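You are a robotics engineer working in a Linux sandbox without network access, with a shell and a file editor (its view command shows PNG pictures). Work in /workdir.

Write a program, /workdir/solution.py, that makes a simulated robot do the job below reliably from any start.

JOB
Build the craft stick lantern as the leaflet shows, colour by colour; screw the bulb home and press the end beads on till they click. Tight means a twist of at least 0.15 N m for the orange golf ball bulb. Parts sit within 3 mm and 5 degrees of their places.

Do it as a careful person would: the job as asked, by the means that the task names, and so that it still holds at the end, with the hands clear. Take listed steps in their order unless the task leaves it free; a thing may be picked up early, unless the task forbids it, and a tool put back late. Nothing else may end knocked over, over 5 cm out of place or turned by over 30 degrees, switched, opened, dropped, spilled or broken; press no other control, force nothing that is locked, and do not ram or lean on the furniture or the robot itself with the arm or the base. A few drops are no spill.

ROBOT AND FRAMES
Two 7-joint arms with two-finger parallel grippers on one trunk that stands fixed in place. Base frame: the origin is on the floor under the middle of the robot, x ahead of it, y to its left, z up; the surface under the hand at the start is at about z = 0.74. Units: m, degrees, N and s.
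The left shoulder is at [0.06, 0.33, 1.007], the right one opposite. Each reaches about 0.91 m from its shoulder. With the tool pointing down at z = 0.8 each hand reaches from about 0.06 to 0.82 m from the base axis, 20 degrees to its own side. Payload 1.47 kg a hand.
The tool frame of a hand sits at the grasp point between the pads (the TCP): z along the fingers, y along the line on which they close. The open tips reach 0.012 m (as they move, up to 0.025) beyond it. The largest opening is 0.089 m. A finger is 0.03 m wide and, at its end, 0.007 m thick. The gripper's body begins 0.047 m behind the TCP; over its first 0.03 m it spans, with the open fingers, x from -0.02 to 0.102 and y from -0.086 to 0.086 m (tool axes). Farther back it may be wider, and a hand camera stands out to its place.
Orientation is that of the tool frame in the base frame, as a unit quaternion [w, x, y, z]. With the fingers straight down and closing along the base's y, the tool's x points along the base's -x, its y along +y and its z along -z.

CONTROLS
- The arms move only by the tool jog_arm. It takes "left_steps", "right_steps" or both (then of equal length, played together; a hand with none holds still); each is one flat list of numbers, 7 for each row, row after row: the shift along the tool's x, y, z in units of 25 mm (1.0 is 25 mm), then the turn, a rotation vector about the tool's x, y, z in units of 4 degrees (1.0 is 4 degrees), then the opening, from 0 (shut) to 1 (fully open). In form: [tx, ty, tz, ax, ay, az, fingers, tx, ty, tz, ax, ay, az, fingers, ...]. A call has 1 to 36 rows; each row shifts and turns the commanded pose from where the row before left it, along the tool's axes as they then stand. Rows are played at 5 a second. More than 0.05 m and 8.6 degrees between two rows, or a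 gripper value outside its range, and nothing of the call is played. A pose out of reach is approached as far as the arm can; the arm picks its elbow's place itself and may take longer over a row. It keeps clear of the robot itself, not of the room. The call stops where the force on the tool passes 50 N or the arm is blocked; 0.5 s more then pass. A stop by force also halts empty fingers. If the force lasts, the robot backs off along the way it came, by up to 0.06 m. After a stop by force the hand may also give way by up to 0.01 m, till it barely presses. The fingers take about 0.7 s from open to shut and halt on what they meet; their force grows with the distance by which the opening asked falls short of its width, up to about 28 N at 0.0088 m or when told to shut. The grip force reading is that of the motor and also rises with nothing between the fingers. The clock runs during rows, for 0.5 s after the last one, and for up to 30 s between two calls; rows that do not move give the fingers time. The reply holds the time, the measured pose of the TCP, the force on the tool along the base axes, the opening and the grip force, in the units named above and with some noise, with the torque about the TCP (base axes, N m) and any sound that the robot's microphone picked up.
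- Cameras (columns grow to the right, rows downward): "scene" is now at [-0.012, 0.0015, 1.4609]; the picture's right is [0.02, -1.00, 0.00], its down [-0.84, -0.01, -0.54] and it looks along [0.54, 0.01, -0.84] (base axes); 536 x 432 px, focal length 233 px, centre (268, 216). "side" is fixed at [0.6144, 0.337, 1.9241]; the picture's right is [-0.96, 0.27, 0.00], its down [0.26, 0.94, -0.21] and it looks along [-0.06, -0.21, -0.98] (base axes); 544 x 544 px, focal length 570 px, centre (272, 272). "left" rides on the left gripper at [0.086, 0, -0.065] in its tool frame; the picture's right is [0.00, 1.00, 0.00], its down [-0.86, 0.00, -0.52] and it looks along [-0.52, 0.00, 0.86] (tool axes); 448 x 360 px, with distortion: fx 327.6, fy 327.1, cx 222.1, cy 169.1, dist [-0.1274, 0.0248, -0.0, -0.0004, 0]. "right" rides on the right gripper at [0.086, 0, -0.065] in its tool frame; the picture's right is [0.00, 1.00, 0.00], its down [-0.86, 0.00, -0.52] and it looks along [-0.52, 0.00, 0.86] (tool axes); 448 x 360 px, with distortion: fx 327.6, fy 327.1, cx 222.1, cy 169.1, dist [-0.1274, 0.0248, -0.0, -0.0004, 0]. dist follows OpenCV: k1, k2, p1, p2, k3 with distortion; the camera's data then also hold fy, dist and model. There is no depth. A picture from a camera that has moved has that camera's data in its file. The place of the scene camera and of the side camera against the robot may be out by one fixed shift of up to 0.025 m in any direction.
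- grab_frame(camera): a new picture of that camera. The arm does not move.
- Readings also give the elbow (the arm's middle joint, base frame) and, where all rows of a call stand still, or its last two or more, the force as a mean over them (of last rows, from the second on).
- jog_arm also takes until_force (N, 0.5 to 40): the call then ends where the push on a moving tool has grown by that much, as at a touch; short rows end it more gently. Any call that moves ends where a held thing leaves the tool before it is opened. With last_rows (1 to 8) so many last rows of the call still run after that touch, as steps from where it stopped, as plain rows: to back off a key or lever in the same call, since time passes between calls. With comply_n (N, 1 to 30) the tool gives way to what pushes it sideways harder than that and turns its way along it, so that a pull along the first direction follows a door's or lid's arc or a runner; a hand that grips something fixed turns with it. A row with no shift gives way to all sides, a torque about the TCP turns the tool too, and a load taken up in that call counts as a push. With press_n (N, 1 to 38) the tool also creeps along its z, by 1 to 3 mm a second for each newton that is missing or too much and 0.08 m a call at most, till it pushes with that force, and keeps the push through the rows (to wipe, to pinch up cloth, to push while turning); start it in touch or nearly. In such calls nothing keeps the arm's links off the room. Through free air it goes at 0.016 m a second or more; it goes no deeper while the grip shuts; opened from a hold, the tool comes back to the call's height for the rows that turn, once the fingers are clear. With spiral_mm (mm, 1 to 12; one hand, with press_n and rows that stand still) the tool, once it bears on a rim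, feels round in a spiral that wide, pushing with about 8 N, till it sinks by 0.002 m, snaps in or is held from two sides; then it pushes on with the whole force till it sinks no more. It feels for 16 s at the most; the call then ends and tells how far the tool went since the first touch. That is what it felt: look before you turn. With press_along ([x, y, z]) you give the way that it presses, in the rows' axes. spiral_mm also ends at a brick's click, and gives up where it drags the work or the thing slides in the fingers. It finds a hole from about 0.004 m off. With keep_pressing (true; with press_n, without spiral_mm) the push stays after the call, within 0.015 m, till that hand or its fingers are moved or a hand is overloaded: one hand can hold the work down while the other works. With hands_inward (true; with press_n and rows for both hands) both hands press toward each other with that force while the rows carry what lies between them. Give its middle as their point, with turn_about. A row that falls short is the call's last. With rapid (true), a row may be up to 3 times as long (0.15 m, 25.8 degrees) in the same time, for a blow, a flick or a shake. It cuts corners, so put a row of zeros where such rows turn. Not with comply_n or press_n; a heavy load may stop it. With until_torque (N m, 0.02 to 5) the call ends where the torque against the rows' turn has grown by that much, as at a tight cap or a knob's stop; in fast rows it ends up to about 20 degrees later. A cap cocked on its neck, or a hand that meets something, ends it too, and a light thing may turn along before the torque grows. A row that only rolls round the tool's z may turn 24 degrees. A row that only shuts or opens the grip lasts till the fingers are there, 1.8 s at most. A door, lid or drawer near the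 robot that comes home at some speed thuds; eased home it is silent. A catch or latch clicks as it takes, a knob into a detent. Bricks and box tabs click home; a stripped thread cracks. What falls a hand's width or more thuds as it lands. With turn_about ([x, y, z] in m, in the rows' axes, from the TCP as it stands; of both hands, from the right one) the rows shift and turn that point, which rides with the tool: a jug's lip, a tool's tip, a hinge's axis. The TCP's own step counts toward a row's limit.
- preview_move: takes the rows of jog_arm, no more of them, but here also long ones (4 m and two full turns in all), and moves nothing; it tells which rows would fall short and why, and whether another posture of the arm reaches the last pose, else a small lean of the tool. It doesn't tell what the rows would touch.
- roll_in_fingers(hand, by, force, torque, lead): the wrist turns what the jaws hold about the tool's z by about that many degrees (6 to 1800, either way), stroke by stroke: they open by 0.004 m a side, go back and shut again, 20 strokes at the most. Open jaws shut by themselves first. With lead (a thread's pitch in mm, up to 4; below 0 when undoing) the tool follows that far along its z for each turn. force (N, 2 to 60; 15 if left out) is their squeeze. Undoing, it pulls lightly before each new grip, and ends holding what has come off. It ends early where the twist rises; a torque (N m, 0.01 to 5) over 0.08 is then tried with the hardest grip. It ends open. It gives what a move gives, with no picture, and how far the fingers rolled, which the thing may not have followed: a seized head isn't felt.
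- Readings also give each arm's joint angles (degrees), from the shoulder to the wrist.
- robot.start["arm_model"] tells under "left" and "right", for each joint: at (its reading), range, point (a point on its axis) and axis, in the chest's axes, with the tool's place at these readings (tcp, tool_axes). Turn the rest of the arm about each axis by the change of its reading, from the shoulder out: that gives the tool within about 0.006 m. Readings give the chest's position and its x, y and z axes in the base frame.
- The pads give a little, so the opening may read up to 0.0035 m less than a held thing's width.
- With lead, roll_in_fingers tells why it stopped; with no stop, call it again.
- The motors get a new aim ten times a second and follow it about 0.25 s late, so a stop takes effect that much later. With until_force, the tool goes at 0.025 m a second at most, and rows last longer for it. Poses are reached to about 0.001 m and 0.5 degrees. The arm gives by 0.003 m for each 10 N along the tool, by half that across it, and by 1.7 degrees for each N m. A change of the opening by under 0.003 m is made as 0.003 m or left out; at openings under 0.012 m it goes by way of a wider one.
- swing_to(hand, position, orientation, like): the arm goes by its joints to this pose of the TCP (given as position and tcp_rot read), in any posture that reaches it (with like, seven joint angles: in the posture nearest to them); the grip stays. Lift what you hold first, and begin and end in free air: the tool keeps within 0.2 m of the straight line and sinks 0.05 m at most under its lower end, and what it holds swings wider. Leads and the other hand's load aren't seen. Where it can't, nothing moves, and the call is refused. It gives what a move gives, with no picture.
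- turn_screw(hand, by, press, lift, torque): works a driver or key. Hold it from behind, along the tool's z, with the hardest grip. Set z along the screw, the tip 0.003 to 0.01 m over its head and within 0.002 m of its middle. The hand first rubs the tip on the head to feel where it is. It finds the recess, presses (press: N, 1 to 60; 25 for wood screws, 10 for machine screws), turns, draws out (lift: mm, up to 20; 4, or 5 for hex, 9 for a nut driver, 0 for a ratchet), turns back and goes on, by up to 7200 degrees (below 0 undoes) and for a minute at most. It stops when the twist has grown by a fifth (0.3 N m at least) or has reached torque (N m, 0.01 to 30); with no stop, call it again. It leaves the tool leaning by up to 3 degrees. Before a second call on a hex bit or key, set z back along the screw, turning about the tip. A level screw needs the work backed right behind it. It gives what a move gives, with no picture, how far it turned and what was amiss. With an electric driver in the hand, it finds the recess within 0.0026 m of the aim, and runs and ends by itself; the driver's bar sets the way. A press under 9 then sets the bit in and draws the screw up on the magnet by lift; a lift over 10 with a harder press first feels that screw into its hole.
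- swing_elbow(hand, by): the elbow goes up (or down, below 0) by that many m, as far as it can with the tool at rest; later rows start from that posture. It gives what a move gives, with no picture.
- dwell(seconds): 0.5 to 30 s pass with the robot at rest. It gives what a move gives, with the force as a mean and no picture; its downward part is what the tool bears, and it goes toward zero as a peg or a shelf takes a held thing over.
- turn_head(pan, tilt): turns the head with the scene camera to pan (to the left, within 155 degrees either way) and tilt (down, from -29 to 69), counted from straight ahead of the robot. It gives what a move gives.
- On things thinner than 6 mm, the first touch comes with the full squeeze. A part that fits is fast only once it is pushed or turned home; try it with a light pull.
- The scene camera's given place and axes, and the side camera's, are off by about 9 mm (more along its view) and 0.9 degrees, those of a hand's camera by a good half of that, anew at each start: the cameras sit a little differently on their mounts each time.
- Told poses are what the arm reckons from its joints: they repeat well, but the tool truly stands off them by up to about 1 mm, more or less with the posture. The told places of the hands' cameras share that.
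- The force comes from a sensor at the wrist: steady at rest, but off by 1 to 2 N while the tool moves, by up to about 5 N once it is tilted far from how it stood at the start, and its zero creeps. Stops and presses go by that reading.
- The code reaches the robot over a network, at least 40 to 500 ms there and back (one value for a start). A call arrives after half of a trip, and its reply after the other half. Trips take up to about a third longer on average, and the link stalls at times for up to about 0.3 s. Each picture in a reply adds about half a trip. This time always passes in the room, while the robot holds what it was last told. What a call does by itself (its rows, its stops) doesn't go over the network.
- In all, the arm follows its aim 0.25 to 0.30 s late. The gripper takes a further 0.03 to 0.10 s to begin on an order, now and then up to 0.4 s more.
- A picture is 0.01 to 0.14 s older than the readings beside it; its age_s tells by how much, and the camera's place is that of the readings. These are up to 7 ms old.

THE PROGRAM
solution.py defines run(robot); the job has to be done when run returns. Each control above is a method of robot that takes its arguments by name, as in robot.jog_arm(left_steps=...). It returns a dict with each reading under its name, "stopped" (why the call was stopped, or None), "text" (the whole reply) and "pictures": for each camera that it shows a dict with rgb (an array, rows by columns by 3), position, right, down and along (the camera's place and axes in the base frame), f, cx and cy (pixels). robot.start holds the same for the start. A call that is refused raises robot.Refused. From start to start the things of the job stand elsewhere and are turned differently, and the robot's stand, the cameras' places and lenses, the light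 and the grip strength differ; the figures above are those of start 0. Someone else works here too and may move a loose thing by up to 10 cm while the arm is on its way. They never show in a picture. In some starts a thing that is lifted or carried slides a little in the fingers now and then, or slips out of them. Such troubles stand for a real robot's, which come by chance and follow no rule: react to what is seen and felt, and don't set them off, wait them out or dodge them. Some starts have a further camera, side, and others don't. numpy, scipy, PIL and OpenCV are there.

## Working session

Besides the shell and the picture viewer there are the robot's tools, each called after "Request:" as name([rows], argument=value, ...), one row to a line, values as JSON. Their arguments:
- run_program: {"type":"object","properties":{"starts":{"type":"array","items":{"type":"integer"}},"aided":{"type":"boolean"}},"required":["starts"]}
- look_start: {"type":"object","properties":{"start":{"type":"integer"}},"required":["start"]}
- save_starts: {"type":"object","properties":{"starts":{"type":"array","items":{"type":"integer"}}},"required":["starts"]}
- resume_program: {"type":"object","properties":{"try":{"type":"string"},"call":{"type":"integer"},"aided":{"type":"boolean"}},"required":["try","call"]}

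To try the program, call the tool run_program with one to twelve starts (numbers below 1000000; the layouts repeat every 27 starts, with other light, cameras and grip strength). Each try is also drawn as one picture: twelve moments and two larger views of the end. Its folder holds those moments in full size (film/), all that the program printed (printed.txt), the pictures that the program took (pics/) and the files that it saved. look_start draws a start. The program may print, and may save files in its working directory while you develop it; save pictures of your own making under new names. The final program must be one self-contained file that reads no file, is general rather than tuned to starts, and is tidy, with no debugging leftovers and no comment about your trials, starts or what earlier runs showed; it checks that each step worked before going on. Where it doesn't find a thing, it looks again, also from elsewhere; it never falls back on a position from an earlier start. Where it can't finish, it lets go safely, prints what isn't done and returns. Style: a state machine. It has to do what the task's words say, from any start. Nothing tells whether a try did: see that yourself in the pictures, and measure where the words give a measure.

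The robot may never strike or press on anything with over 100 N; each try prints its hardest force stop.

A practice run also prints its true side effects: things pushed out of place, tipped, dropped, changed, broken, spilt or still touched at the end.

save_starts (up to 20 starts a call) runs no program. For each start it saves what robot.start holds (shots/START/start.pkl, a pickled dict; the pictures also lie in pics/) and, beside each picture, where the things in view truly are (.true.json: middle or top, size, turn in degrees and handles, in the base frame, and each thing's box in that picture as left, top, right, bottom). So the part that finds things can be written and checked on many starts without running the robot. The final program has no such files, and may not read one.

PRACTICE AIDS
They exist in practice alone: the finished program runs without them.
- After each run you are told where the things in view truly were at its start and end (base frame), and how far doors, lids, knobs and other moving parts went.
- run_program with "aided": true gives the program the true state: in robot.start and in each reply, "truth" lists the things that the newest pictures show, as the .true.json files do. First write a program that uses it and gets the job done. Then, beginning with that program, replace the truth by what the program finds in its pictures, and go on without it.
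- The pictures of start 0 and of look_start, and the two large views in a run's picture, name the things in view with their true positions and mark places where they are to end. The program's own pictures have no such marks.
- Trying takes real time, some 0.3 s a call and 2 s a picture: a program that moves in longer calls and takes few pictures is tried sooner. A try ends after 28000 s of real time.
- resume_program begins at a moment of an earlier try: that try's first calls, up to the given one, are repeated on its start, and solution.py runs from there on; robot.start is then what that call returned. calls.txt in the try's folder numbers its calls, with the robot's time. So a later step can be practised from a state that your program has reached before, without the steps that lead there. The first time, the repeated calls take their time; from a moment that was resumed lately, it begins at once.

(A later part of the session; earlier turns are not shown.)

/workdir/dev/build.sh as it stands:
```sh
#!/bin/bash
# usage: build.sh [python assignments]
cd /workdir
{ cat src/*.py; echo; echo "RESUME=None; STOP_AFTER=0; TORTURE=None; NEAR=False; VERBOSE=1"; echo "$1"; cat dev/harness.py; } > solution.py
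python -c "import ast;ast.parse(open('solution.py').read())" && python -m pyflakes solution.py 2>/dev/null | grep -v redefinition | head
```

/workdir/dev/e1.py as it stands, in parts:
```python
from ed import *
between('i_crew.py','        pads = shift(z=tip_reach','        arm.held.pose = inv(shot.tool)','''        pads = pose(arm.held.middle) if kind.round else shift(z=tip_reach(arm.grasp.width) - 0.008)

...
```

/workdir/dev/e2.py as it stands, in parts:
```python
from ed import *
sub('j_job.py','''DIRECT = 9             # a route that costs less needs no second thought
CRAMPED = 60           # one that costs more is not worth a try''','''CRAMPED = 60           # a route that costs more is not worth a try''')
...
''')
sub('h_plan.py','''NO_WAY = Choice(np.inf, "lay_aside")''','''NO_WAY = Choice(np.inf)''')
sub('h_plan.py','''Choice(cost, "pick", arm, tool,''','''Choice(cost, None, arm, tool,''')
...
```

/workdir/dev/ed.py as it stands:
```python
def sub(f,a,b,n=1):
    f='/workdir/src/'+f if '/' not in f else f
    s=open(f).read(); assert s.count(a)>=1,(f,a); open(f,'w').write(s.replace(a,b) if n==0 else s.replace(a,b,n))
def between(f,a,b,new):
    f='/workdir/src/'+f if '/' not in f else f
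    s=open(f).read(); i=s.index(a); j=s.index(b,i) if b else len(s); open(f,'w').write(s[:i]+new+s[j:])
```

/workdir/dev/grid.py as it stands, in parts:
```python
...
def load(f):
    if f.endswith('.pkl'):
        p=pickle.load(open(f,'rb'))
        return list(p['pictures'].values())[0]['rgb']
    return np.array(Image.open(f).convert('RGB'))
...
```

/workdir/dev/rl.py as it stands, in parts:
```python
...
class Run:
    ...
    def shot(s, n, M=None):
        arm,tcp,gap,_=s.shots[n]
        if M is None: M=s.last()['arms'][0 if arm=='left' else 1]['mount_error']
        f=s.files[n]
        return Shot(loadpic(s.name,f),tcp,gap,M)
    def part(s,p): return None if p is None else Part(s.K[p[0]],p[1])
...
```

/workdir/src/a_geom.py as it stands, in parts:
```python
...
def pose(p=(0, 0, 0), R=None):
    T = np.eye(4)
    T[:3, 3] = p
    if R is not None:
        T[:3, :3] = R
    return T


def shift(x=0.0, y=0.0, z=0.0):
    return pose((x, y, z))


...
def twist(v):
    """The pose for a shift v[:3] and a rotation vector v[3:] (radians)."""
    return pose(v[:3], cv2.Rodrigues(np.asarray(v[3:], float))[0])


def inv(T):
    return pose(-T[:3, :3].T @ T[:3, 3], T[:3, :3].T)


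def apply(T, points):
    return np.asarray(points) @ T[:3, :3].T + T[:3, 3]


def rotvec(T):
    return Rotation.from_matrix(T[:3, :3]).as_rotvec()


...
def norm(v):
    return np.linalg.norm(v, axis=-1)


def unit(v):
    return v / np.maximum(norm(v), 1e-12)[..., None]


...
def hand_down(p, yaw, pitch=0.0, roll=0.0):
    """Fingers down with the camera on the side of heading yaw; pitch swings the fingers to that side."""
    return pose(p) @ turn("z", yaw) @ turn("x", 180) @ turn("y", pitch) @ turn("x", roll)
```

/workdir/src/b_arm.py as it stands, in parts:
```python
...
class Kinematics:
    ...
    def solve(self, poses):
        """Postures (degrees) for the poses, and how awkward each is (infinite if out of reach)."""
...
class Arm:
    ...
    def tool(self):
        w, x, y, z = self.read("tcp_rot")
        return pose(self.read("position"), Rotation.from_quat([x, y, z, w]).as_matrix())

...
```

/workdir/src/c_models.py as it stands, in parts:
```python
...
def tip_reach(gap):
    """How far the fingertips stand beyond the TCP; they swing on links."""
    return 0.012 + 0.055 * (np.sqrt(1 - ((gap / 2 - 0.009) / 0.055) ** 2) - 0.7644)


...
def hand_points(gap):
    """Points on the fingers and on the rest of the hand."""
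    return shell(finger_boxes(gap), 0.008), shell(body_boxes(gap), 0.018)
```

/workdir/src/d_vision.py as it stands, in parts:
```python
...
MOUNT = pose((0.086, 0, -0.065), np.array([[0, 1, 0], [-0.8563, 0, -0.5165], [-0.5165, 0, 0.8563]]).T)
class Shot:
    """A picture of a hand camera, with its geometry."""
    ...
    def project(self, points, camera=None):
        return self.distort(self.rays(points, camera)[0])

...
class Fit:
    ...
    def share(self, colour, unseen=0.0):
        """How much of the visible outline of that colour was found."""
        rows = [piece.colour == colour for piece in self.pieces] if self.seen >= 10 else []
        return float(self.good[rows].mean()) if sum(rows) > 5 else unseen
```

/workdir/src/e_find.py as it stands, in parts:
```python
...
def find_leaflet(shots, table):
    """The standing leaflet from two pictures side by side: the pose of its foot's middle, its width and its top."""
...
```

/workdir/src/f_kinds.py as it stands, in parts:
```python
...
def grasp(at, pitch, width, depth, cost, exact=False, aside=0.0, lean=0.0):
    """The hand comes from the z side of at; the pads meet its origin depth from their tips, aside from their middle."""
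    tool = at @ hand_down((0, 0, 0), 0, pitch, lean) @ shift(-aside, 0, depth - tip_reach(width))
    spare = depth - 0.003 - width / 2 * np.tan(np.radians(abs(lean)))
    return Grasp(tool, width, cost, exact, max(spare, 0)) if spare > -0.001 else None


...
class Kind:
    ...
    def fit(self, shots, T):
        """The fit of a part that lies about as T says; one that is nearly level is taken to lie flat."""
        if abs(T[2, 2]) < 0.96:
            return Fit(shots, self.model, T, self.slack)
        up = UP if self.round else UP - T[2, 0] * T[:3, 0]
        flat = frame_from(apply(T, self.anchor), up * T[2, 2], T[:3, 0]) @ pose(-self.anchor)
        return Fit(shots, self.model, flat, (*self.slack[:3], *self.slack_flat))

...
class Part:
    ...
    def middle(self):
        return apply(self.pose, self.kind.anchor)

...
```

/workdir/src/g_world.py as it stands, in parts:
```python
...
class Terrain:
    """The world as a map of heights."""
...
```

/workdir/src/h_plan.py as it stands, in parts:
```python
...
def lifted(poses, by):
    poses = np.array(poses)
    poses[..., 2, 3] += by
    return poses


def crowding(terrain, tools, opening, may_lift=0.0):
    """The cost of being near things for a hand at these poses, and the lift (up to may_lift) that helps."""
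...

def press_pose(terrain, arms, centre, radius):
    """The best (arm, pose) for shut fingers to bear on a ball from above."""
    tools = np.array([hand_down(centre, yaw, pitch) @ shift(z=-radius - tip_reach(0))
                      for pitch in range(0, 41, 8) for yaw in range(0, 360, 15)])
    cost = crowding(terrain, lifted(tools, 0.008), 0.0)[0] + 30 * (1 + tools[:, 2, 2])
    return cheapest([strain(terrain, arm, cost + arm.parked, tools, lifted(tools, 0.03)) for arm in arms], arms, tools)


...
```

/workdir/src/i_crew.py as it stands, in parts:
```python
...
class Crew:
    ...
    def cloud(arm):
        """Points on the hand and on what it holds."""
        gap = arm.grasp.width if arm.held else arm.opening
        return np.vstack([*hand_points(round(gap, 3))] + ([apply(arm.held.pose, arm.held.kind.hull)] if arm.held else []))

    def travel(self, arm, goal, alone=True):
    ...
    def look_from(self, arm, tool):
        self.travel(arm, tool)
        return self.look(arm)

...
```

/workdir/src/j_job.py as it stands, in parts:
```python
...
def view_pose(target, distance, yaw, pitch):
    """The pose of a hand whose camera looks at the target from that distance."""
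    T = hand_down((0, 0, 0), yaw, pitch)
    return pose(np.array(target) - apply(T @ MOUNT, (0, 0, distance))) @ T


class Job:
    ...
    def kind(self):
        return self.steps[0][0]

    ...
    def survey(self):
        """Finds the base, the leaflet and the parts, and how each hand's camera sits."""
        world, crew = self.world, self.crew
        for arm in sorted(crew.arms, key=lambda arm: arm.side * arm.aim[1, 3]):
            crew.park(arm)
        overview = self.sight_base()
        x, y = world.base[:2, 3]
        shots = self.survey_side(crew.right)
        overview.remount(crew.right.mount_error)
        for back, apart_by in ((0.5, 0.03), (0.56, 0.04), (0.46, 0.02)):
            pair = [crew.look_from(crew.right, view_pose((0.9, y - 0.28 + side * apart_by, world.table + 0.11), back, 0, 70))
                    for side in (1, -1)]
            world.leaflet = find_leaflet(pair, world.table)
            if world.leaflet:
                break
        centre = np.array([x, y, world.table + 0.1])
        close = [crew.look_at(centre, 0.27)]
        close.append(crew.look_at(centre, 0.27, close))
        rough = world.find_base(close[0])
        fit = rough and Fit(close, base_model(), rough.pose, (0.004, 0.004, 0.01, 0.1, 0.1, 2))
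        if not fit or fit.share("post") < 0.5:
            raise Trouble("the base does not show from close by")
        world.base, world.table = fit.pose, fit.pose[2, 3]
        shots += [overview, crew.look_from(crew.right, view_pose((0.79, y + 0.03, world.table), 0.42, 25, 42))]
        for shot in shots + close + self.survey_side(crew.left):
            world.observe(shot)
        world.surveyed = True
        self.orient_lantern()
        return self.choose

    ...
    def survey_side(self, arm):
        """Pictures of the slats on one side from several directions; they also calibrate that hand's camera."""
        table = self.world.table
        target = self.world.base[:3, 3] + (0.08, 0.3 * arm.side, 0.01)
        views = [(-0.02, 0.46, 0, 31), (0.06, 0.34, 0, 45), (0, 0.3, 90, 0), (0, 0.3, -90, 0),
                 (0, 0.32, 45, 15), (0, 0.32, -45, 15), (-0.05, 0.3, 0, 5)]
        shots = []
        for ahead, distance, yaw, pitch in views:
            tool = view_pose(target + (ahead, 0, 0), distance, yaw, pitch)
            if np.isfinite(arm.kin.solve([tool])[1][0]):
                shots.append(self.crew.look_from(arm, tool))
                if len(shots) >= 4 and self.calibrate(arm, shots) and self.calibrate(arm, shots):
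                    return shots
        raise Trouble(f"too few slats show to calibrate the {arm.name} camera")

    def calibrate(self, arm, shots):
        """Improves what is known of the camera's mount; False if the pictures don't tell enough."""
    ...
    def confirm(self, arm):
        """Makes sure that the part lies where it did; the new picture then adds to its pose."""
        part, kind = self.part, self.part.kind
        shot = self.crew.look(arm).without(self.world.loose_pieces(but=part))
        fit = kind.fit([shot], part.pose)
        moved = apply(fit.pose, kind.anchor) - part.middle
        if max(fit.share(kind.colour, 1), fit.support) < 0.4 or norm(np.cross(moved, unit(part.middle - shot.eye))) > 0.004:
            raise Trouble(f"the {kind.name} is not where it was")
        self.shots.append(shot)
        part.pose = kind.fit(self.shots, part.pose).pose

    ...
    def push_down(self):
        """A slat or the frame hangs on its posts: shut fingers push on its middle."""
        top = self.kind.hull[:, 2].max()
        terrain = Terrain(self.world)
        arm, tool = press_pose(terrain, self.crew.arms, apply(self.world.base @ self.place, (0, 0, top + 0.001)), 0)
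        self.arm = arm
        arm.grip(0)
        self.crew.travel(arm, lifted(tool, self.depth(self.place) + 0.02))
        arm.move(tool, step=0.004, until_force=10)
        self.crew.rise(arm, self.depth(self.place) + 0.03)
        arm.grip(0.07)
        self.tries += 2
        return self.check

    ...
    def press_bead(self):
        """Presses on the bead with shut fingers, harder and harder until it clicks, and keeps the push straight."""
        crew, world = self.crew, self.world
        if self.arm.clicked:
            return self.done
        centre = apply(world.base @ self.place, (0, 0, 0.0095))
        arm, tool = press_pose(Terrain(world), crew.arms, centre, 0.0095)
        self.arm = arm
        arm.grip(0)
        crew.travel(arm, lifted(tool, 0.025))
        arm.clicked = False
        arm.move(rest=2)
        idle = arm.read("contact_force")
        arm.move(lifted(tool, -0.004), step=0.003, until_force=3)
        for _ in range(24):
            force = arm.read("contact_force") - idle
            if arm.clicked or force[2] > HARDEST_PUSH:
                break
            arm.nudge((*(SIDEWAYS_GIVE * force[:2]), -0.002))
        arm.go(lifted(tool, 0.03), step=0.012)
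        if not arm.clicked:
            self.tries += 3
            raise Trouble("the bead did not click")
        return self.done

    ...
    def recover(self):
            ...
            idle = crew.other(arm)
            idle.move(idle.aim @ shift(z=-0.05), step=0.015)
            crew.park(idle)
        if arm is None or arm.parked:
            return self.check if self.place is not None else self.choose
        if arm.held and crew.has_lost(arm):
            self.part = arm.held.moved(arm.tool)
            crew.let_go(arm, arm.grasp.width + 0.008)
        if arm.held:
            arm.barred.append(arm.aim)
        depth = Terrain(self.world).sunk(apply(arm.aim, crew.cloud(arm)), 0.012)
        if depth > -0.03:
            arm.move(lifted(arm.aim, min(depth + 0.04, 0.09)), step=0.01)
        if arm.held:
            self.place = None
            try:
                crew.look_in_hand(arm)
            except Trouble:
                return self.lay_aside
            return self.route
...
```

```bash
cd /workdir/dev && cat > t87.py <<'E'
from rl import *
def mk(v):
    s=Shot.__new__(Shot); vars(s).update(v); return s
def ba(name,verbose=False):
    d,M=pickle.load(open(f'sight_{name}.pkl','rb'))
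    # only pictures before the first slat is moved
    out={}
    first=[x for x in d if x[0]<140]
    S=[];obs=[];shots=[]
    for call,state,arm,v,seen in first:
        if not seen: continue
        shots.append((call,arm,mk(v)))
        for h,px in seen:
            ks=[k for k,o in enumerate(S) if norm((h-o).mean(0)[:2])<0.012]
            if not ks: S.append(h)
            k=ks[0] if ks else len(S)-1
            obs.append((len(shots)-1,k,px if np.dot(S[k][1]-S[k][0],h[1]-h[0])>0 else px[::-1]))
    S=np.array(S); ns=len(shots)
    def res(x):
        m={'left':x[:6],'right':x[6:12]}; off=x[12:12+3*ns].reshape(-1,3); P=S+x[12+3*ns:].reshape(-1,2,3)
        cams=[pose(o)@s.tool@MOUNT@M[arm=='right']@twist(m[arm]) for (_,arm,s),o in zip(shots,off)]
        lev=P[...,2].ravel()-0.763
        return np.concatenate([(shots[i][2].project(P[k],cams[i])-px).ravel() for i,k,px in obs]+[(norm(P[:,0]-P[:,1])-0.12)/0.0005,lev/0.001,off.ravel()/0.004,x[:12]/0.04,x[12+3*ns:]/0.2])
    x=least_squares(res,np.zeros(12+3*ns+6*len(S)),x_scale=1e-3,loss='soft_l1',f_scale=0.3).x
    off=x[12:12+3*ns].reshape(-1,3)*1000
    E=[MOUNT@twist(x[6*i:6*i+6])@inv(MOUNT) for i in(0,1)]
    print(name,*[f"{(e[:3,3]*1000).round(1)} {np.degrees(rotvec(e)).round(2)}" for e in E],'| big:',[(c,a[0],o.round(1).tolist()) for (c,a,_),o in zip(shots,off) if norm(o)>2])
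    if verbose:
        r=res(x)[:4*len(obs)].reshape(-1,4); P=S+x[12+3*ns:].reshape(-1,2,3)
        for i,(c,a,s) in enumerate(shots): print(c,a,off[i].round(1),[(k,round(float(norm(r[j])),1)) for j,(ii,k,_) in enumerate(obs) if ii==i])
        print((P[...,2]*1000).round(1).tolist())
if __name__=='__main__':
  for n in sys.argv[1:]: ba(n,True)
E
python t87.py 025_start61 024_start41 024_start49
```

```text
025_start61 [ 0.1  0.7 -2.3] [ 0.29  0.24 -0.58] [-0.2  2.1  1.5] [ 0.05 -0.09  0.76] | big: [(13, 'r', [-1.9, -2.7, -0.7])]
7 right [ 0.  -0.9  1. ] [(0, 0.1), (1, 0.1), (2, 0.1), (3, 0.1)]
10 right [0.3 0.5 0.7] [(4, 0.1), (5, 0.3), (6, 0.1), (7, 0.2)]
13 right [-1.9 -2.7 -0.7] [(5, 0.3), (6, 0.4), (7, 0.4)]
16 right [-0.6  0.4 -0.2] [(5, 0.1), (7, 0.1)]
20 right [ 1.4 -0.   0.4] [(4, 0.2), (5, 0.2), (6, 0.1), (7, 0.1)]
23 right [-0.7  0.   0.1] [(5, 0.1)]
26 right [0.2 0.3 0.3] [(5, 0.2)]
39 left [-0.8 -0.5 -0.3] [(0, 0.1), (1, 0.2), (8, 0.2), (2, 0.2), (3, 0.2), (9, 0.9)]
42 left [ 0.3  0.6 -0.1] [(0, 0.4), (2, 0.2), (3, 0.4), (9, 1.6)]
45 left [0.2 0.7 1.5] [(2, 0.8)]
49 left [ 0.1  0.  -0.9] [(0, 0.1), (1, 0.1), (2, 0.4), (8, 0.3), (3, 0.3)]
53 right [ 0.2 -0.1  0.1] [(6, 0.1)]
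56 right [ 0.5 -1.2 -0.8] [(4, 0.4), (5, 0.3), (6, 0.3), (7, 0.3)]
105 right [-0.5  0.5 -0.8] [(4, 0.1), (5, 0.1), (6, 0.1)]
108 right [-0.4  1.5 -0.9] [(4, 0.4), (10, 0.3), (7, 0.4), (6, 0.3)]
120 right [ 0.1 -1.8 -0.6] [(11, 0.2)]
123 right [ 1.   0.5 -0.6] [(11, 0.3), (10, 0.4)]
[[763.1, 763.1], [763.1, 763.0], [757.6, 763.3], [763.1, 763.1], [763.2, 762.8], [763.1, 762.9], [763.3, 762.9], [763.4, 762.9], [762.9, 762.9], [763.0, 762.7], [760.5, 763.1], [763.2, 762.9]]
024_start41 [-0.4 -0.7 -1.6] [-0.79  0.28  1.22] [-0.   0.   0.3] [ 0.09  0.13 -0.16] | big: []
7 right [-0.3 -0.3  0.4] [(0, 0.2), (1, 0.2), (2, 0.1), (3, 0.3), (4, 0.3)]
10 right [ 0.2 -0.4  0.1] [(0, 0.3), (1, 0.3), (2, 0.2), (4, 0.2), (3, 0.1)]
13 right [ 0.3 -0.  -0.3] [(0, 0.1), (2, 0.2), (4, 0.1), (3, 0.2)]
17 right [ 1.3 -0.6  0.2] [(0, 0.2), (1, 0.3), (2, 0.2), (4, 0.1), (3, 0.2)]
21 right [1.2 0.2 0.2] [(0, 0.2), (1, 0.3), (2, 0.2), (4, 0.1), (3, 0.1)]
24 right [-0.1  0.4 -0. ] [(2, 0.2), (3, 0.2)]
27 right [-0.3  0.2  0. ] [(2, 0.2), (3, 0.1)]
36 right [ 1.8  0.5 -0.1] [(5, 0.6)]
40 left [-1.1  1.1 -0. ] [(6, 0.1), (7, 0.1), (8, 0.1), (5, 0.5), (9, 0.2), (10, 0.2), (11, 0.1)]
43 left [ 0.5 -1.1  0.1] [(6, 0.3), (7, 0.2), (5, 1.3), (9, 0.2), (8, 0.2), (10, 0.3), (11, 0.1)]
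47 left [-0.9 -0.2 -0.3] [(6, 0.2), (7, 0.2), (9, 0.4), (8, 0.6), (11, 0.2), (10, 0.3)]
51 left [ 0.1 -0.3  0.5] [(7, 0.1), (6, 0.1), (8, 0.3), (9, 0.2), (10, 0.2), (11, 0.2)]
54 left [0.  0.4 0.1] [(3, 0.0)]
57 left [-0.3  0.3 -0.2] [(2, 0.2), (4, 0.1), (3, 0.1)]
107 left [-0.8  0.1 -0.4] [(0, 0.4), (1, 0.2)]
110 left [-0.7 -0.3 -0.3] [(1, 0.3), (0, 0.4)]
[[763.1, 763.1], [763.5, 755.8], [762.9, 762.9], [763.1, 763.0], [763.1, 763.0], [759.7, 763.3], [762.9, 763.0], [763.0, 763.0], [763.4, 763.1], [762.8, 762.9], [763.1, 763.1], [763.0, 763.0]]
024_start49 [-0.3 -0.4  0.2] [ 0.2   0.08 -0.68] [ 0.1  0.3 -0.1] [ 0.04 -0.02 -0.07] | big: []
7 right [-0.1 -0.  -0.2] [(0, 0.3), (1, 0.0), (2, 0.1)]
10 right [ 0.  -0.1 -0.1] [(3, 0.1), (4, 0.2), (5, 0.1), (1, 0.2), (2, 0.2)]
13 right [-0.3  0.  -0.3] [(3, 0.2), (5, 0.1), (1, 0.1), (2, 0.1)]
17 right [-0.3 -0.2  0. ] [(3, 0.1), (5, 0.1), (2, 0.1), (1, 0.1)]
21 right [ 0.2 -0.2 -0.4] [(3, 0.2), (5, 0.1), (2, 0.1), (1, 0.1)]
24 right [-0.2 -0.2  0. ] [(5, 0.1)]
27 right [-0.1  0.3  0.1] [(5, 0.1)]
34 right [-0.2 -0.5  0.3] [(0, 0.2)]
41 left [-0.1 -0.1  0.9] [(6, 0.1), (7, 0.1), (8, 0.3), (9, 0.4), (0, 0.2), (10, 0.3), (11, 0.2)]
44 left [ 0.2  0.9 -0.2] [(6, 0.2), (7, 0.2), (8, 0.3), (0, 0.1), (10, 0.2), (11, 0.1)]
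48 left [ 0.7  0.2 -0.1] [(6, 0.1), (7, 0.4), (8, 0.2), (9, 0.1), (0, 0.5), (11, 0.1), (10, 0.2)]
52 left [-0.1  0.6 -0.2] [(7, 0.2), (6, 0.1), (8, 0.2), (9, 0.2), (10, 0.2), (11, 0.2)]
63 right [ 0.  -0.3 -0.1] [(2, 0.1), (1, 0.1)]
112 right [-0.  -0.5  0.3] [(3, 0.1), (4, 0.4)]
115 right [ 0.2  0.1 -0.3] [(4, 0.4)]
[[763.0, 763.1], [763.0, 763.0], [763.1, 763.0], [763.1, 763.0], [763.3, 756.7], [763.0, 763.0], [763.0, 763.1], [763.0, 763.0], [762.9, 763.0], [762.9, 763.1], [762.9, 763.1], [762.9, 763.0]]
```

```bash
cd /workdir && grep -n "push_down\|seat" runs/025_start75/trace.txt | grep -B2 -A2 push_down | cut -c1-200; grep -c push_down runs/02[345]*/trace.txt | grep -v ":0"
```

```text
183:  seat [-0.2  0.2  8.5] ypr [ 0.3  1.6 -0.1]
189:  seat [-0.5  0.4  9.7] ypr [0.3 4.5 0.6]
190:== push_down green slat call 141 t 338.1 tries 0
200:  seat [-0.6  0.4  9.2] ypr [-0.5  2.4  0.4]
206:  seat [-0.5  0.2  9.6] ypr [-0.1  4.  -0.3]
207:== push_down green slat call 152 t 363.9 tries 2
218:  seat [-0.1 -0.1  0.8] ypr [-0.2  0.5  0.4]
273:  seat [ 0.1  0.1 -0.7] ypr [ 0.   0.1 -0.1]
runs/025_start75/trace.txt:2
```

```bash
cd /workdir && sed -n 160,220p runs/025_start75/trace.txt | cut -c1-230
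```

```text
== mount green slat call 122 t 302.7 tries 0
123 jog_a right=36 t=312.3 r p[0.5112, -0.0383, 0.9375] z[-0.01 -0.   -1.  ] F[0.4, 0.1, -0.2] T[-0.01, 0.06, 0.0] g 0.0176 J[  6  16  31 103  -9  63 -27]
124 jog_a right=1 t=313.5 r p[0.5112, -0.0384, 0.9376] z[-0.01 -0.   -1.  ] F[0.3, 0.1, -0.2] T[0.0, 0.04, 0.0] g 0.0176 J[  6  16  31 103  -9  63 -27]
125 grab_ camer=right
  held [ 6.4  0.2 27.2] ypr [   0.1    0.3 -180. ] world [513.8 -32.7 910.4] ypr [66.1 -0.1  0.3] rel [  0.3  -0.3 169.9] ypr [-90.2  -0.    0.3]
  base [513.5 -32.6 740.6] ypr [155.1  -0.   -0.1] sc 0.50 brown:157/1.00 china:16/1.00 orange:25/0.52 post:293/0.96
126 jog_a right=4 t=315.8 r p[0.5658, -0.0637, 0.9266] z[-0. -0. -1.] F[0.1, 0.3, -0.1] T[-0.02, 0.01, 0.0] g 0.0176 J[  5  24  28  96 -12  64 -30]
127 jog_a right=1 t=317.0 r p[0.5655, -0.0636, 0.9266] z[ 0. -0. -1.] F[0.2, 0.2, 0.0] T[0.0, 0.04, 0.0] g 0.0176 J[  5  24  28  96 -12  64 -30]
128 grab_ camer=right
  held [ 6.4 -0.  27.2] ypr [   0.1    0.3 -179.5] world [568.1 -57.8 899.4] ypr [65.1 -0.2  0.5] rel [-60.2  -0.2 158.8] ypr [-90.   -0.1   0.5]
  base [513.5 -32.6 740.4] ypr [155.1   0.   -0.1] sc 0.47 brown:246/1.00 china:86/1.00 hole:19/0.84 orange:128/0.66 post:403/0.96 white:51/0.71
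129 jog_a right=3 t=319.1 r p[0.5655, -0.0637, 0.9174] z[ 0.01 -0.01 -1.  ] F[0.3, 0.2, -0.2] T[-0.01, 0.05, -0.01] g 0.0176 J[  5  24  27  97 -13  62 -29]
130 jog_a right=10 until=7 t=322.1 r p[0.5652, -0.0634, 0.8986] z[ 0.01 -0.01 -1.  ] F[0.3, 0.3, -0.1] T[-0.02, 0.04, 0.0] g 0.0176 J[  5  25  27  98 -14  60 -28]
131 jog_a right=1 t=323.2 r p[0.5652, -0.0633, 0.8988] z[ 0.01 -0.01 -1.  ] F[0.4, 0.3, -0.1] T[-0.03, 0.06, 0.0] g 0.0176 J[  5  25  27  98 -14  60 -28]
132 grab_ camer=right
  held [ 6.4 -0.2 27.2] ypr [   0.2    0.3 -178.8] world [567.9 -57.7 871.6] ypr [65.1  0.   0.6] rel [-59.9  -0.2 131.1] ypr [-90.1   0.1   0.6]
133 jog_a right=10 until=7 t=326.9 r p[0.5655, -0.0639, 0.8513] z[ 0.01 -0.01 -1.  ] F[0.1, 0.3, 0.0] T[0.0, 0.06, -0.01] g 0.0176 J[  6  29  26 101 -16  54 -27]
134 jog_a right=1 t=328.2 r p[0.5655, -0.0639, 0.8517] z[ 0.01 -0.01 -1.  ] F[0.3, 0.3, 0.1] T[-0.01, 0.05, 0.0] g 0.0256 J[  6  29  26 101 -16  54 -27]
135 jog_a right=8 t=330.7 r p[0.566, -0.0636, 0.9428] z[ 0.01 -0.01 -1.  ] F[0.2, 0.2, -0.4] T[0.0, 0.04, -0.01] g 0.0256 J[  5  23  27  94 -12  66 -30]
== check green slat call 135 t 330.7 tries 0
136 jog_a right=1 t=331.8 r p[0.566, -0.0636, 0.9428] z[ 0.01 -0.01 -1.  ] F[0.2, 0.3, -0.3] T[-0.01, 0.04, -0.01] g 0.0256 J[  5  23  27  94 -12  66 -30]
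137 grab_ camer=right
  base [513.7 -32.7 740.2] ypr [155.1  -0.   -0. ] sc 0.46 brown:167/0.99 china:66/1.00 hole:16/0.75 orange:94/0.56 post:168/0.93 white:47/0.81
  seat [-0.2  0.2  8.5] ypr [ 0.3  1.6 -0.1]
138 jog_a right=1 t=334.5 r p[0.566, -0.0636, 0.9429] z[ 0.01 -0.01 -1.  ] F[0.3, 0.2, -0.3] T[0.0, 0.05, -0.01] g 0.07 J[  5  23  27  94 -12  66 -30]
139 swing  t=336.9 r p[0.6248, -0.1091, 0.9142] z[-0.06  0.28 -0.96] F[0.3, 0.2, -0.2] T[-0.03, 0.07, 0.0] g 0.07 J[13 28  4 89 17 62 19]
140 jog_a right=1 t=338.1 r p[0.6245, -0.1089, 0.9142] z[-0.06  0.28 -0.96] F[0.4, 0.1, -0.2] T[-0.03, 0.08, 0.02] g 0.07 J[13 28  4 89 17 62 19]
141 grab_ camer=right
  base [513.5 -32.9 740.6] ypr [155.   -0.1  -0. ] sc 0.44 brown:330/0.98 china:118/0.90 hole:34/0.85 orange:168/0.75 post:413/0.96 rim:81/0.90 white:96/0.72
  seat [-0.5  0.4  9.7] ypr [0.3 4.5 0.6]
== push_down green slat call 141 t 338.1 tries 0
142 jog_a right=1 t=340.9 r p[0.6245, -0.1089, 0.9141] z[-0.06  0.28 -0.96] F[0.4, 0.0, -0.2] T[-0.01, 0.08, 0.01] g 0.0 J[13 28  4 89 17 62 19]
143 swing  t=343.1 r p[0.568, -0.0588, 0.9459] z[ 0.    0.01 -1.  ] F[0.6, 0.3, -0.3] T[-0.02, 0.1, 0.0] g 0.0 J[29 21 -2 93  1 66 58]
144 jog_a right=35 until=10 t=351.4 r p[0.5687, -0.058, 0.8176] z[ 0.    0.01 -1.  ] F[1.0, 1.1, 1.1] T[-0.02, 0.04, -0.01] g 0.0 J[ 29  30  -1 102   1  48  57] STOP stopped in row 35 (right hand): the force on the tool changed by
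145 jog_a right=13 t=354.9 r p[0.5679, -0.0587, 0.9645] z[ 0.    0.01 -1.  ] F[0.4, 0.3, -0.2] T[-0.02, 0.06, -0.01] g 0.0 J[29 20 -1 91  1 68 58]
146 jog_a right=1 t=356.6 r p[0.5682, -0.058, 0.9641] z[ 0. -0. -1.] F[0.4, 0.2, -0.3] T[0.01, 0.07, -0.01] g 0.07 J[29 21 -1 90  0 69 58]
== check green slat call 146 t 356.6 tries 2
147 jog_a right=1 t=357.7 r p[0.5682, -0.058, 0.9642] z[ 0. -0. -1.] F[0.4, 0.1, -0.3] T[0.0, 0.06, -0.01] g 0.07 J[29 21 -1 90  0 69 58]
148 grab_ camer=right
  base [513.5 -33.1 740.7] ypr [155.1  -0.   -0. ] sc 0.43 brown:184/0.98 china:53/0.94 hole:16/0.94 orange:70/0.93 post:230/0.96 rim:70/0.93 white:42/0.67
  seat [-0.6  0.4  9.2] ypr [-0.5  2.4  0.4]
149 swing  t=361.4 r p[0.5819, -0.1479, 0.9367] z[ 0.2   0.47 -0.86] F[0.5, 0.0, -0.1] T[-0.04, 0.12, 0.01] g 0.07 J[ 10   7   3 120  40  40   0]
150 jog_a right=2 t=362.7 r p[0.5825, -0.1469, 0.9062] z[ 0.2   0.47 -0.86] F[0.5, -0.1, 0.0] T[-0.03, 0.12, 0.01] g 0.07 J[ 10  10   4 121  43  37  -4]
151 jog_a right=1 t=363.9 r p[0.5825, -0.147, 0.9065] z[ 0.2   0.47 -0.86] F[0.4, -0.1, 0.0] T[-0.04, 0.12, 0.01] g 0.07 J[ 10  10   3 121  43  37  -4]
152 grab_ camer=right
  base [513.5 -33.2 740.6] ypr [155.  -0.   0.] sc 0.44 brown:364/0.90 china:108/0.92 hole:31/0.97 orange:130/0.86 post:464/0.94 rim:163/0.94 white:88/0.61
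  seat [-0.5  0.2  9.6] ypr [-0.1  4.  -0.3]
== push_down green slat call 152 t 363.9 tries 2
153 jog_a right=1 t=366.6 r p[0.5825, -0.147, 0.9064] z[ 0.2   0.47 -0.86] F[0.4, 0.0, 0.1] T[-0.04, 0.12, 0.01] g 0.0 J[ 10  10   3 121  43  37  -4]
154 jog_a right=1 t=368.0 r p[0.5824, -0.1481, 0.9369] z[ 0.2   0.47 -0.86] F[0.3, 0.2, 0.3] T[-0.08, 0.11, -0.01] g 0.0 J[ 10   8   3 120  40  40   0]
155 swing  t=370.3 r p[0.5685, -0.059, 0.9456] z[-0.  0. -1.] F[0.4, 0.3, -0.2] T[-0.01, 0.06, -0.02] g 0.0 J[28 21  0 93  0 66 58]
156 jog_a right=35 until=10 t=378.2 r p[0.5679, -0.0585, 0.809] z[-0.  0. -1.] F[0.4, 0.5, 0.0] T[-0.06, 0.07, -0.02] g 0.0 J[ 28  31   0 102   0  47  58]
157 jog_a right=13 t=381.7 r p[0.5674, -0.0589, 0.9564] z[-0.  0. -1.] F[0.3, 0.3, -0.5] T[-0.02, 0.05, -0.01] g 0.0 J[28 21  0 92  0 68 58]
158 jog_a right=1 t=383.5 r p[0.5675, -0.0589, 0.9562] z[-0.  0. -1.] F[0.3, 0.3, -0.5] T[-0.02, 0.05, -0.01] g 0.07 J[28 21  0 92  0 68 58]
== check green slat call 158 t 383.5 tries 4
159 jog_a right=1 t=384.6 r p[0.5675, -0.0589, 0.9562] z[-0.  0. -1.] F[0.4, 0.2, -0.3] T[0.0, 0.06, -0.01] g 0.07 J[28 21  0 92  0 68 58]
160 grab_ camer=right
  base [513.4 -33.4 740.7] ypr [155.1  -0.   -0. ] sc 0.47 brown:188/0.99 china:55/1.00 hole:17/1.00 orange:73/0.84 post:244/0.96 rim:73/0.90 white:43/0.63
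  seat [-0.1 -0.1  0.8] ypr [-0.2  0.5  0.4]
== done green slat call 160 t 384.6 tries 4
== choose green slat call 160 t 384.6 tries 0
```

```bash
cd /workdir/dev && python - <<'E'
from ed import *
sub('h_plan.py','''def press_pose(terrain, arms, centre, radius):
    """The best (arm, pose) for shut fingers to bear on a ball from above."""
    tools = np.array([hand_down(centre, yaw, pitch) @ shift(z=-radius - tip_reach(0))
                      for pitch in range(0, 41, 8) for yaw in range(0, 360, 15)])
    cost = crowding(terrain, lifted(tools, 0.008), 0.0)[0] + 30 * (1 + tools[:, 2, 2])
''','''def press_pose(terrain, arms, centres, radius):
    """The best (arm, pose) for shut fingers to bear from above on a ball at or near the first of the centres."""
    tools = np.array([hand_down(centre, yaw, pitch) @ shift(z=-radius - tip_reach(0))
                      for centre in centres for pitch in range(0, 41, 8) for yaw in range(0, 360, 15)])
    cost = crowding(terrain, lifted(tools, 0.008), 0.0)[0] + 30 * (1 + tools[:, 2, 2])
    cost += 200 * norm(centres - centres[0]).repeat(len(tools) // len(centres))
''')
sub('j_job.py','''        """A slat or the frame hangs on its posts: shut fingers push on its middle."""
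        top = self.kind.hull[:, 2].max()
        terrain = Terrain(self.world)
        arm, tool = press_pose(terrain, self.crew.arms, apply(self.world.base @ self.place, (0, 0, top + 0.001)), 0)
''','''        """A slat or the frame hangs on its posts: shut fingers push on it, nearer to its higher end."""
        top = self.kind.hull[:, 2].max() + 0.001
        aside = np.clip(self.part.pose[2, 0], -0.03, 0.03)
        spots = apply(self.world.base @ self.place, np.linspace((aside, 0, top), (0, 0, top), 4))
        arm, tool = press_pose(Terrain(self.world), self.crew.arms, spots, 0)
''')
sub('j_job.py','''        centre = apply(world.base @ self.place, (0, 0, 0.0095))
        arm, tool = press_pose(Terrain(world), crew.arms, centre, 0.0095)''','''        centres = apply(world.base @ self.place, [(0, 0, 0.0095)])
        arm, tool = press_pose(Terrain(world), crew.arms, centres, 0.0095)''')
sub('j_job.py','''        views = [(-0.02, 0.46, 0, 31), (0.06, 0.34, 0, 45), (0, 0.3, 90, 0), (0, 0.3, -90, 0),
                 (0, 0.32, 45, 15), (0, 0.32, -45, 15), (-0.05, 0.3, 0, 5)]
        shots = []
        for ahead, distance, yaw, pitch in views:
            tool = view_pose(target + (ahead, 0, 0), distance, yaw, pitch)
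            if np.isfinite(arm.kin.solve([tool])[1][0]):
                shots.append(self.crew.look_from(arm, tool))
                if len(shots) >= 4 and self.calibrate(arm, shots) and self.calibrate(arm, shots):
''','''        views = [(0, -0.12, 0.42, 0, 31), (-0.02, 0, 0.46, 0, 31), (0, 0.12, 0.42, 0, 31), (0.06, 0, 0.34, 0, 45),
                 (0, 0, 0.3, 90, 0), (0, 0, 0.3, -90, 0), (0, 0, 0.32, -45, 15), (0, 0, 0.32, 45, 15),
                 (-0.05, 0, 0.3, 0, 5)]
        shots = []
        for ahead, outward, distance, yaw, pitch in views:
            tool = view_pose(target + (ahead, outward * arm.side, 0), distance, yaw, pitch)
            if np.isfinite(arm.kin.solve([tool])[1][0]):
                shots.append(self.crew.look_from(arm, tool))
                if len(shots) >= 6 and self.calibrate(arm, shots) and self.calibrate(arm, shots):
''')
sub('j_job.py','''            pair = [crew.look_from(crew.right, view_pose((0.9, y - 0.28 + side * apart_by, world.table + 0.11), back, 0, 70))
                    for side in (1, -1)]
            world.leaflet = find_leaflet(pair, world.table)
''','''            targets = [(0.9, y - 0.28 + side * apart_by, world.table + 0.11) for side in (1, -1)]
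            pair = [crew.look_from(crew.right, view_pose(target, back, 0, 70)) for target in targets]
            world.leaflet = find_leaflet(pair, world.table)
''')
sub('j_job.py','''        if max(fit.share(kind.colour, 1), fit.support) < 0.4 or norm(np.cross(moved, unit(part.middle - shot.eye))) > 0.004:
''','''        sideways = norm(np.cross(moved, unit(part.middle - shot.eye)))
        if max(fit.share(kind.colour, 1), fit.support) < 0.4 or sideways > 0.004:
''')
sub('i_crew.py','''        gap = arm.grasp.width if arm.held else arm.opening
        return np.vstack([*hand_points(round(gap, 3))] + ([apply(arm.held.pose, arm.held.kind.hull)] if arm.held else []))
''','''        if arm.held:
            return np.vstack([*hand_points(round(arm.grasp.width, 3)), apply(arm.held.pose, arm.held.kind.hull)])
        return np.vstack(hand_points(round(arm.opening, 3)))
''')
E
cd /workdir; awk 'length>120{print FILENAME": "FNR}' src/*.py; cat dev/lib.py | head -30; grep -h "  base" runs/02[345]*/trace.txt | grep "\[('\|\[\]" | awk '{print $2,$3,$4,$5}' | sort -k2 -n | tr '\n' ';'
```

```text
import glob,pickle,sys,json
sys.path.insert(0,'/workdir/dev')
for f in sorted(glob.glob('/workdir/src/*.py')): exec(compile(open(f).read(),f,'exec'))
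np.set_printoptions(precision=4,suppress=True,linewidth=170)
from grid import grid
from truth import truth
def loadlog(run): return {e['name']:e for e in pickle.load(open(f'/workdir/runs/{run}/log.pkl','rb'))}
def loadpic(run,name):
    from PIL import Image
    p=json.load(open(f'/workdir/runs/{run}/pics/{name}.json')); p['rgb']=np.array(Image.open(f'/workdir/runs/{run}/pics/{name}.png').convert('RGB')); return p
def overlay(sh,items,scale=3,box=None):
    im=cv2.resize(sh.rgb.astype(np.uint8),None,fx=scale,fy=scale,interpolation=cv2.INTER_CUBIC)
    m=cv2.resize(sh.hidden.astype(np.uint8),None,fx=scale,fy=scale,interpolation=0)
    im[(m-cv2.erode(m,np.ones((3,3))))>0]=(255,0,255)
    allp=[]
    for pieces,T in items:
        P,n,o=sh.edges(pieces,T)
        if not len(P): continue
        uv=sh.project(apply(T,P)); allp.append(uv)
        for u in uv: cv2.circle(im,tuple(np.round(((u+0.5)*scale-0.5)*16).astype(int)),12,(0,255,255),-1,cv2.LINE_AA,4)
    if box and allp:
        a=np.vstack(allp);c=((a.min(0)+a.max(0))/2*scale).astype(int); im=np.pad(im,((box,box),(box,box),(0,0))); im=im[c[1]:c[1]+2*box,c[0]:c[0]+2*box]
    return im
def report(f):
    if f.seen<10: return 'unseen'
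    names=np.array([p.colour for p in f.pieces])
    return ' '.join(f"{c}:{(names==c).sum()}/{f.good[names==c].mean():.2f}/{-np.median(f.misses[(names==c)&f.good]) if (f.good&(names==c)).any() else 0:+.2f}" for c in sorted(set(names)))
def fmt(T): return f"{(T[:3,3]*1000).round(1)} ypr {Rotation.from_matrix(T[:3,:3]).as_euler('ZYX',degrees=True).round(2)}"
mounts=pickle.load(open('/workdir/dev/mounts.pkl','rb'))
def mk(e,M): return Shot(e['pic'],e['tool'][:3,3],e['gap'],M)
[512. -73.7 740.1] ypr;[528.5 -51.1 740.1] ypr;[529.9 -50.9 740.8] ypr;[552.6 -48.5 740.4] ypr;[552.8 -48.3 739.9] ypr;[513.4 -33.2 740. ];[513.6 -33.1 740.4] ypr;[513.7 -31.9 740.4] ypr;[571.4 -30.5 739.9] ypr;[570.7 -30.4 740.1] ypr;[534.7 6.6 740.1] ypr;[482.9 29.3 740.1] ypr;[482.9 29.5 740.3] ypr;[483.3 29.6 740.2] ypr;[633.4 34. 740.6] ypr;[632.7 34.4 739.5] ypr;[633.2 34.7 739.9] ypr;[495.6 44.1 740.1] ypr;[549.5 54.8 739.4] ypr;[549.8 55.7 740.1] ypr;[509.9 67. 740.3] ypr;[498.8 97.5 740.9] ypr;[504.4 105.5 740.2] ypr;[504.4 105.5 740.4] ypr;[528.9 123.5 739.6] ypr;[528.6 124.3 739.7] ypr;[528.3 124.6 739.7] ypr;[553.4 165.9 740.3] ypr;[ 484.5 -120.3 739.7];[ 520.1 -135.5 741.8];
```

```bash
cd /workdir && dev/build.sh && cp -r src bak/src_026
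```

```text
(no output)
```

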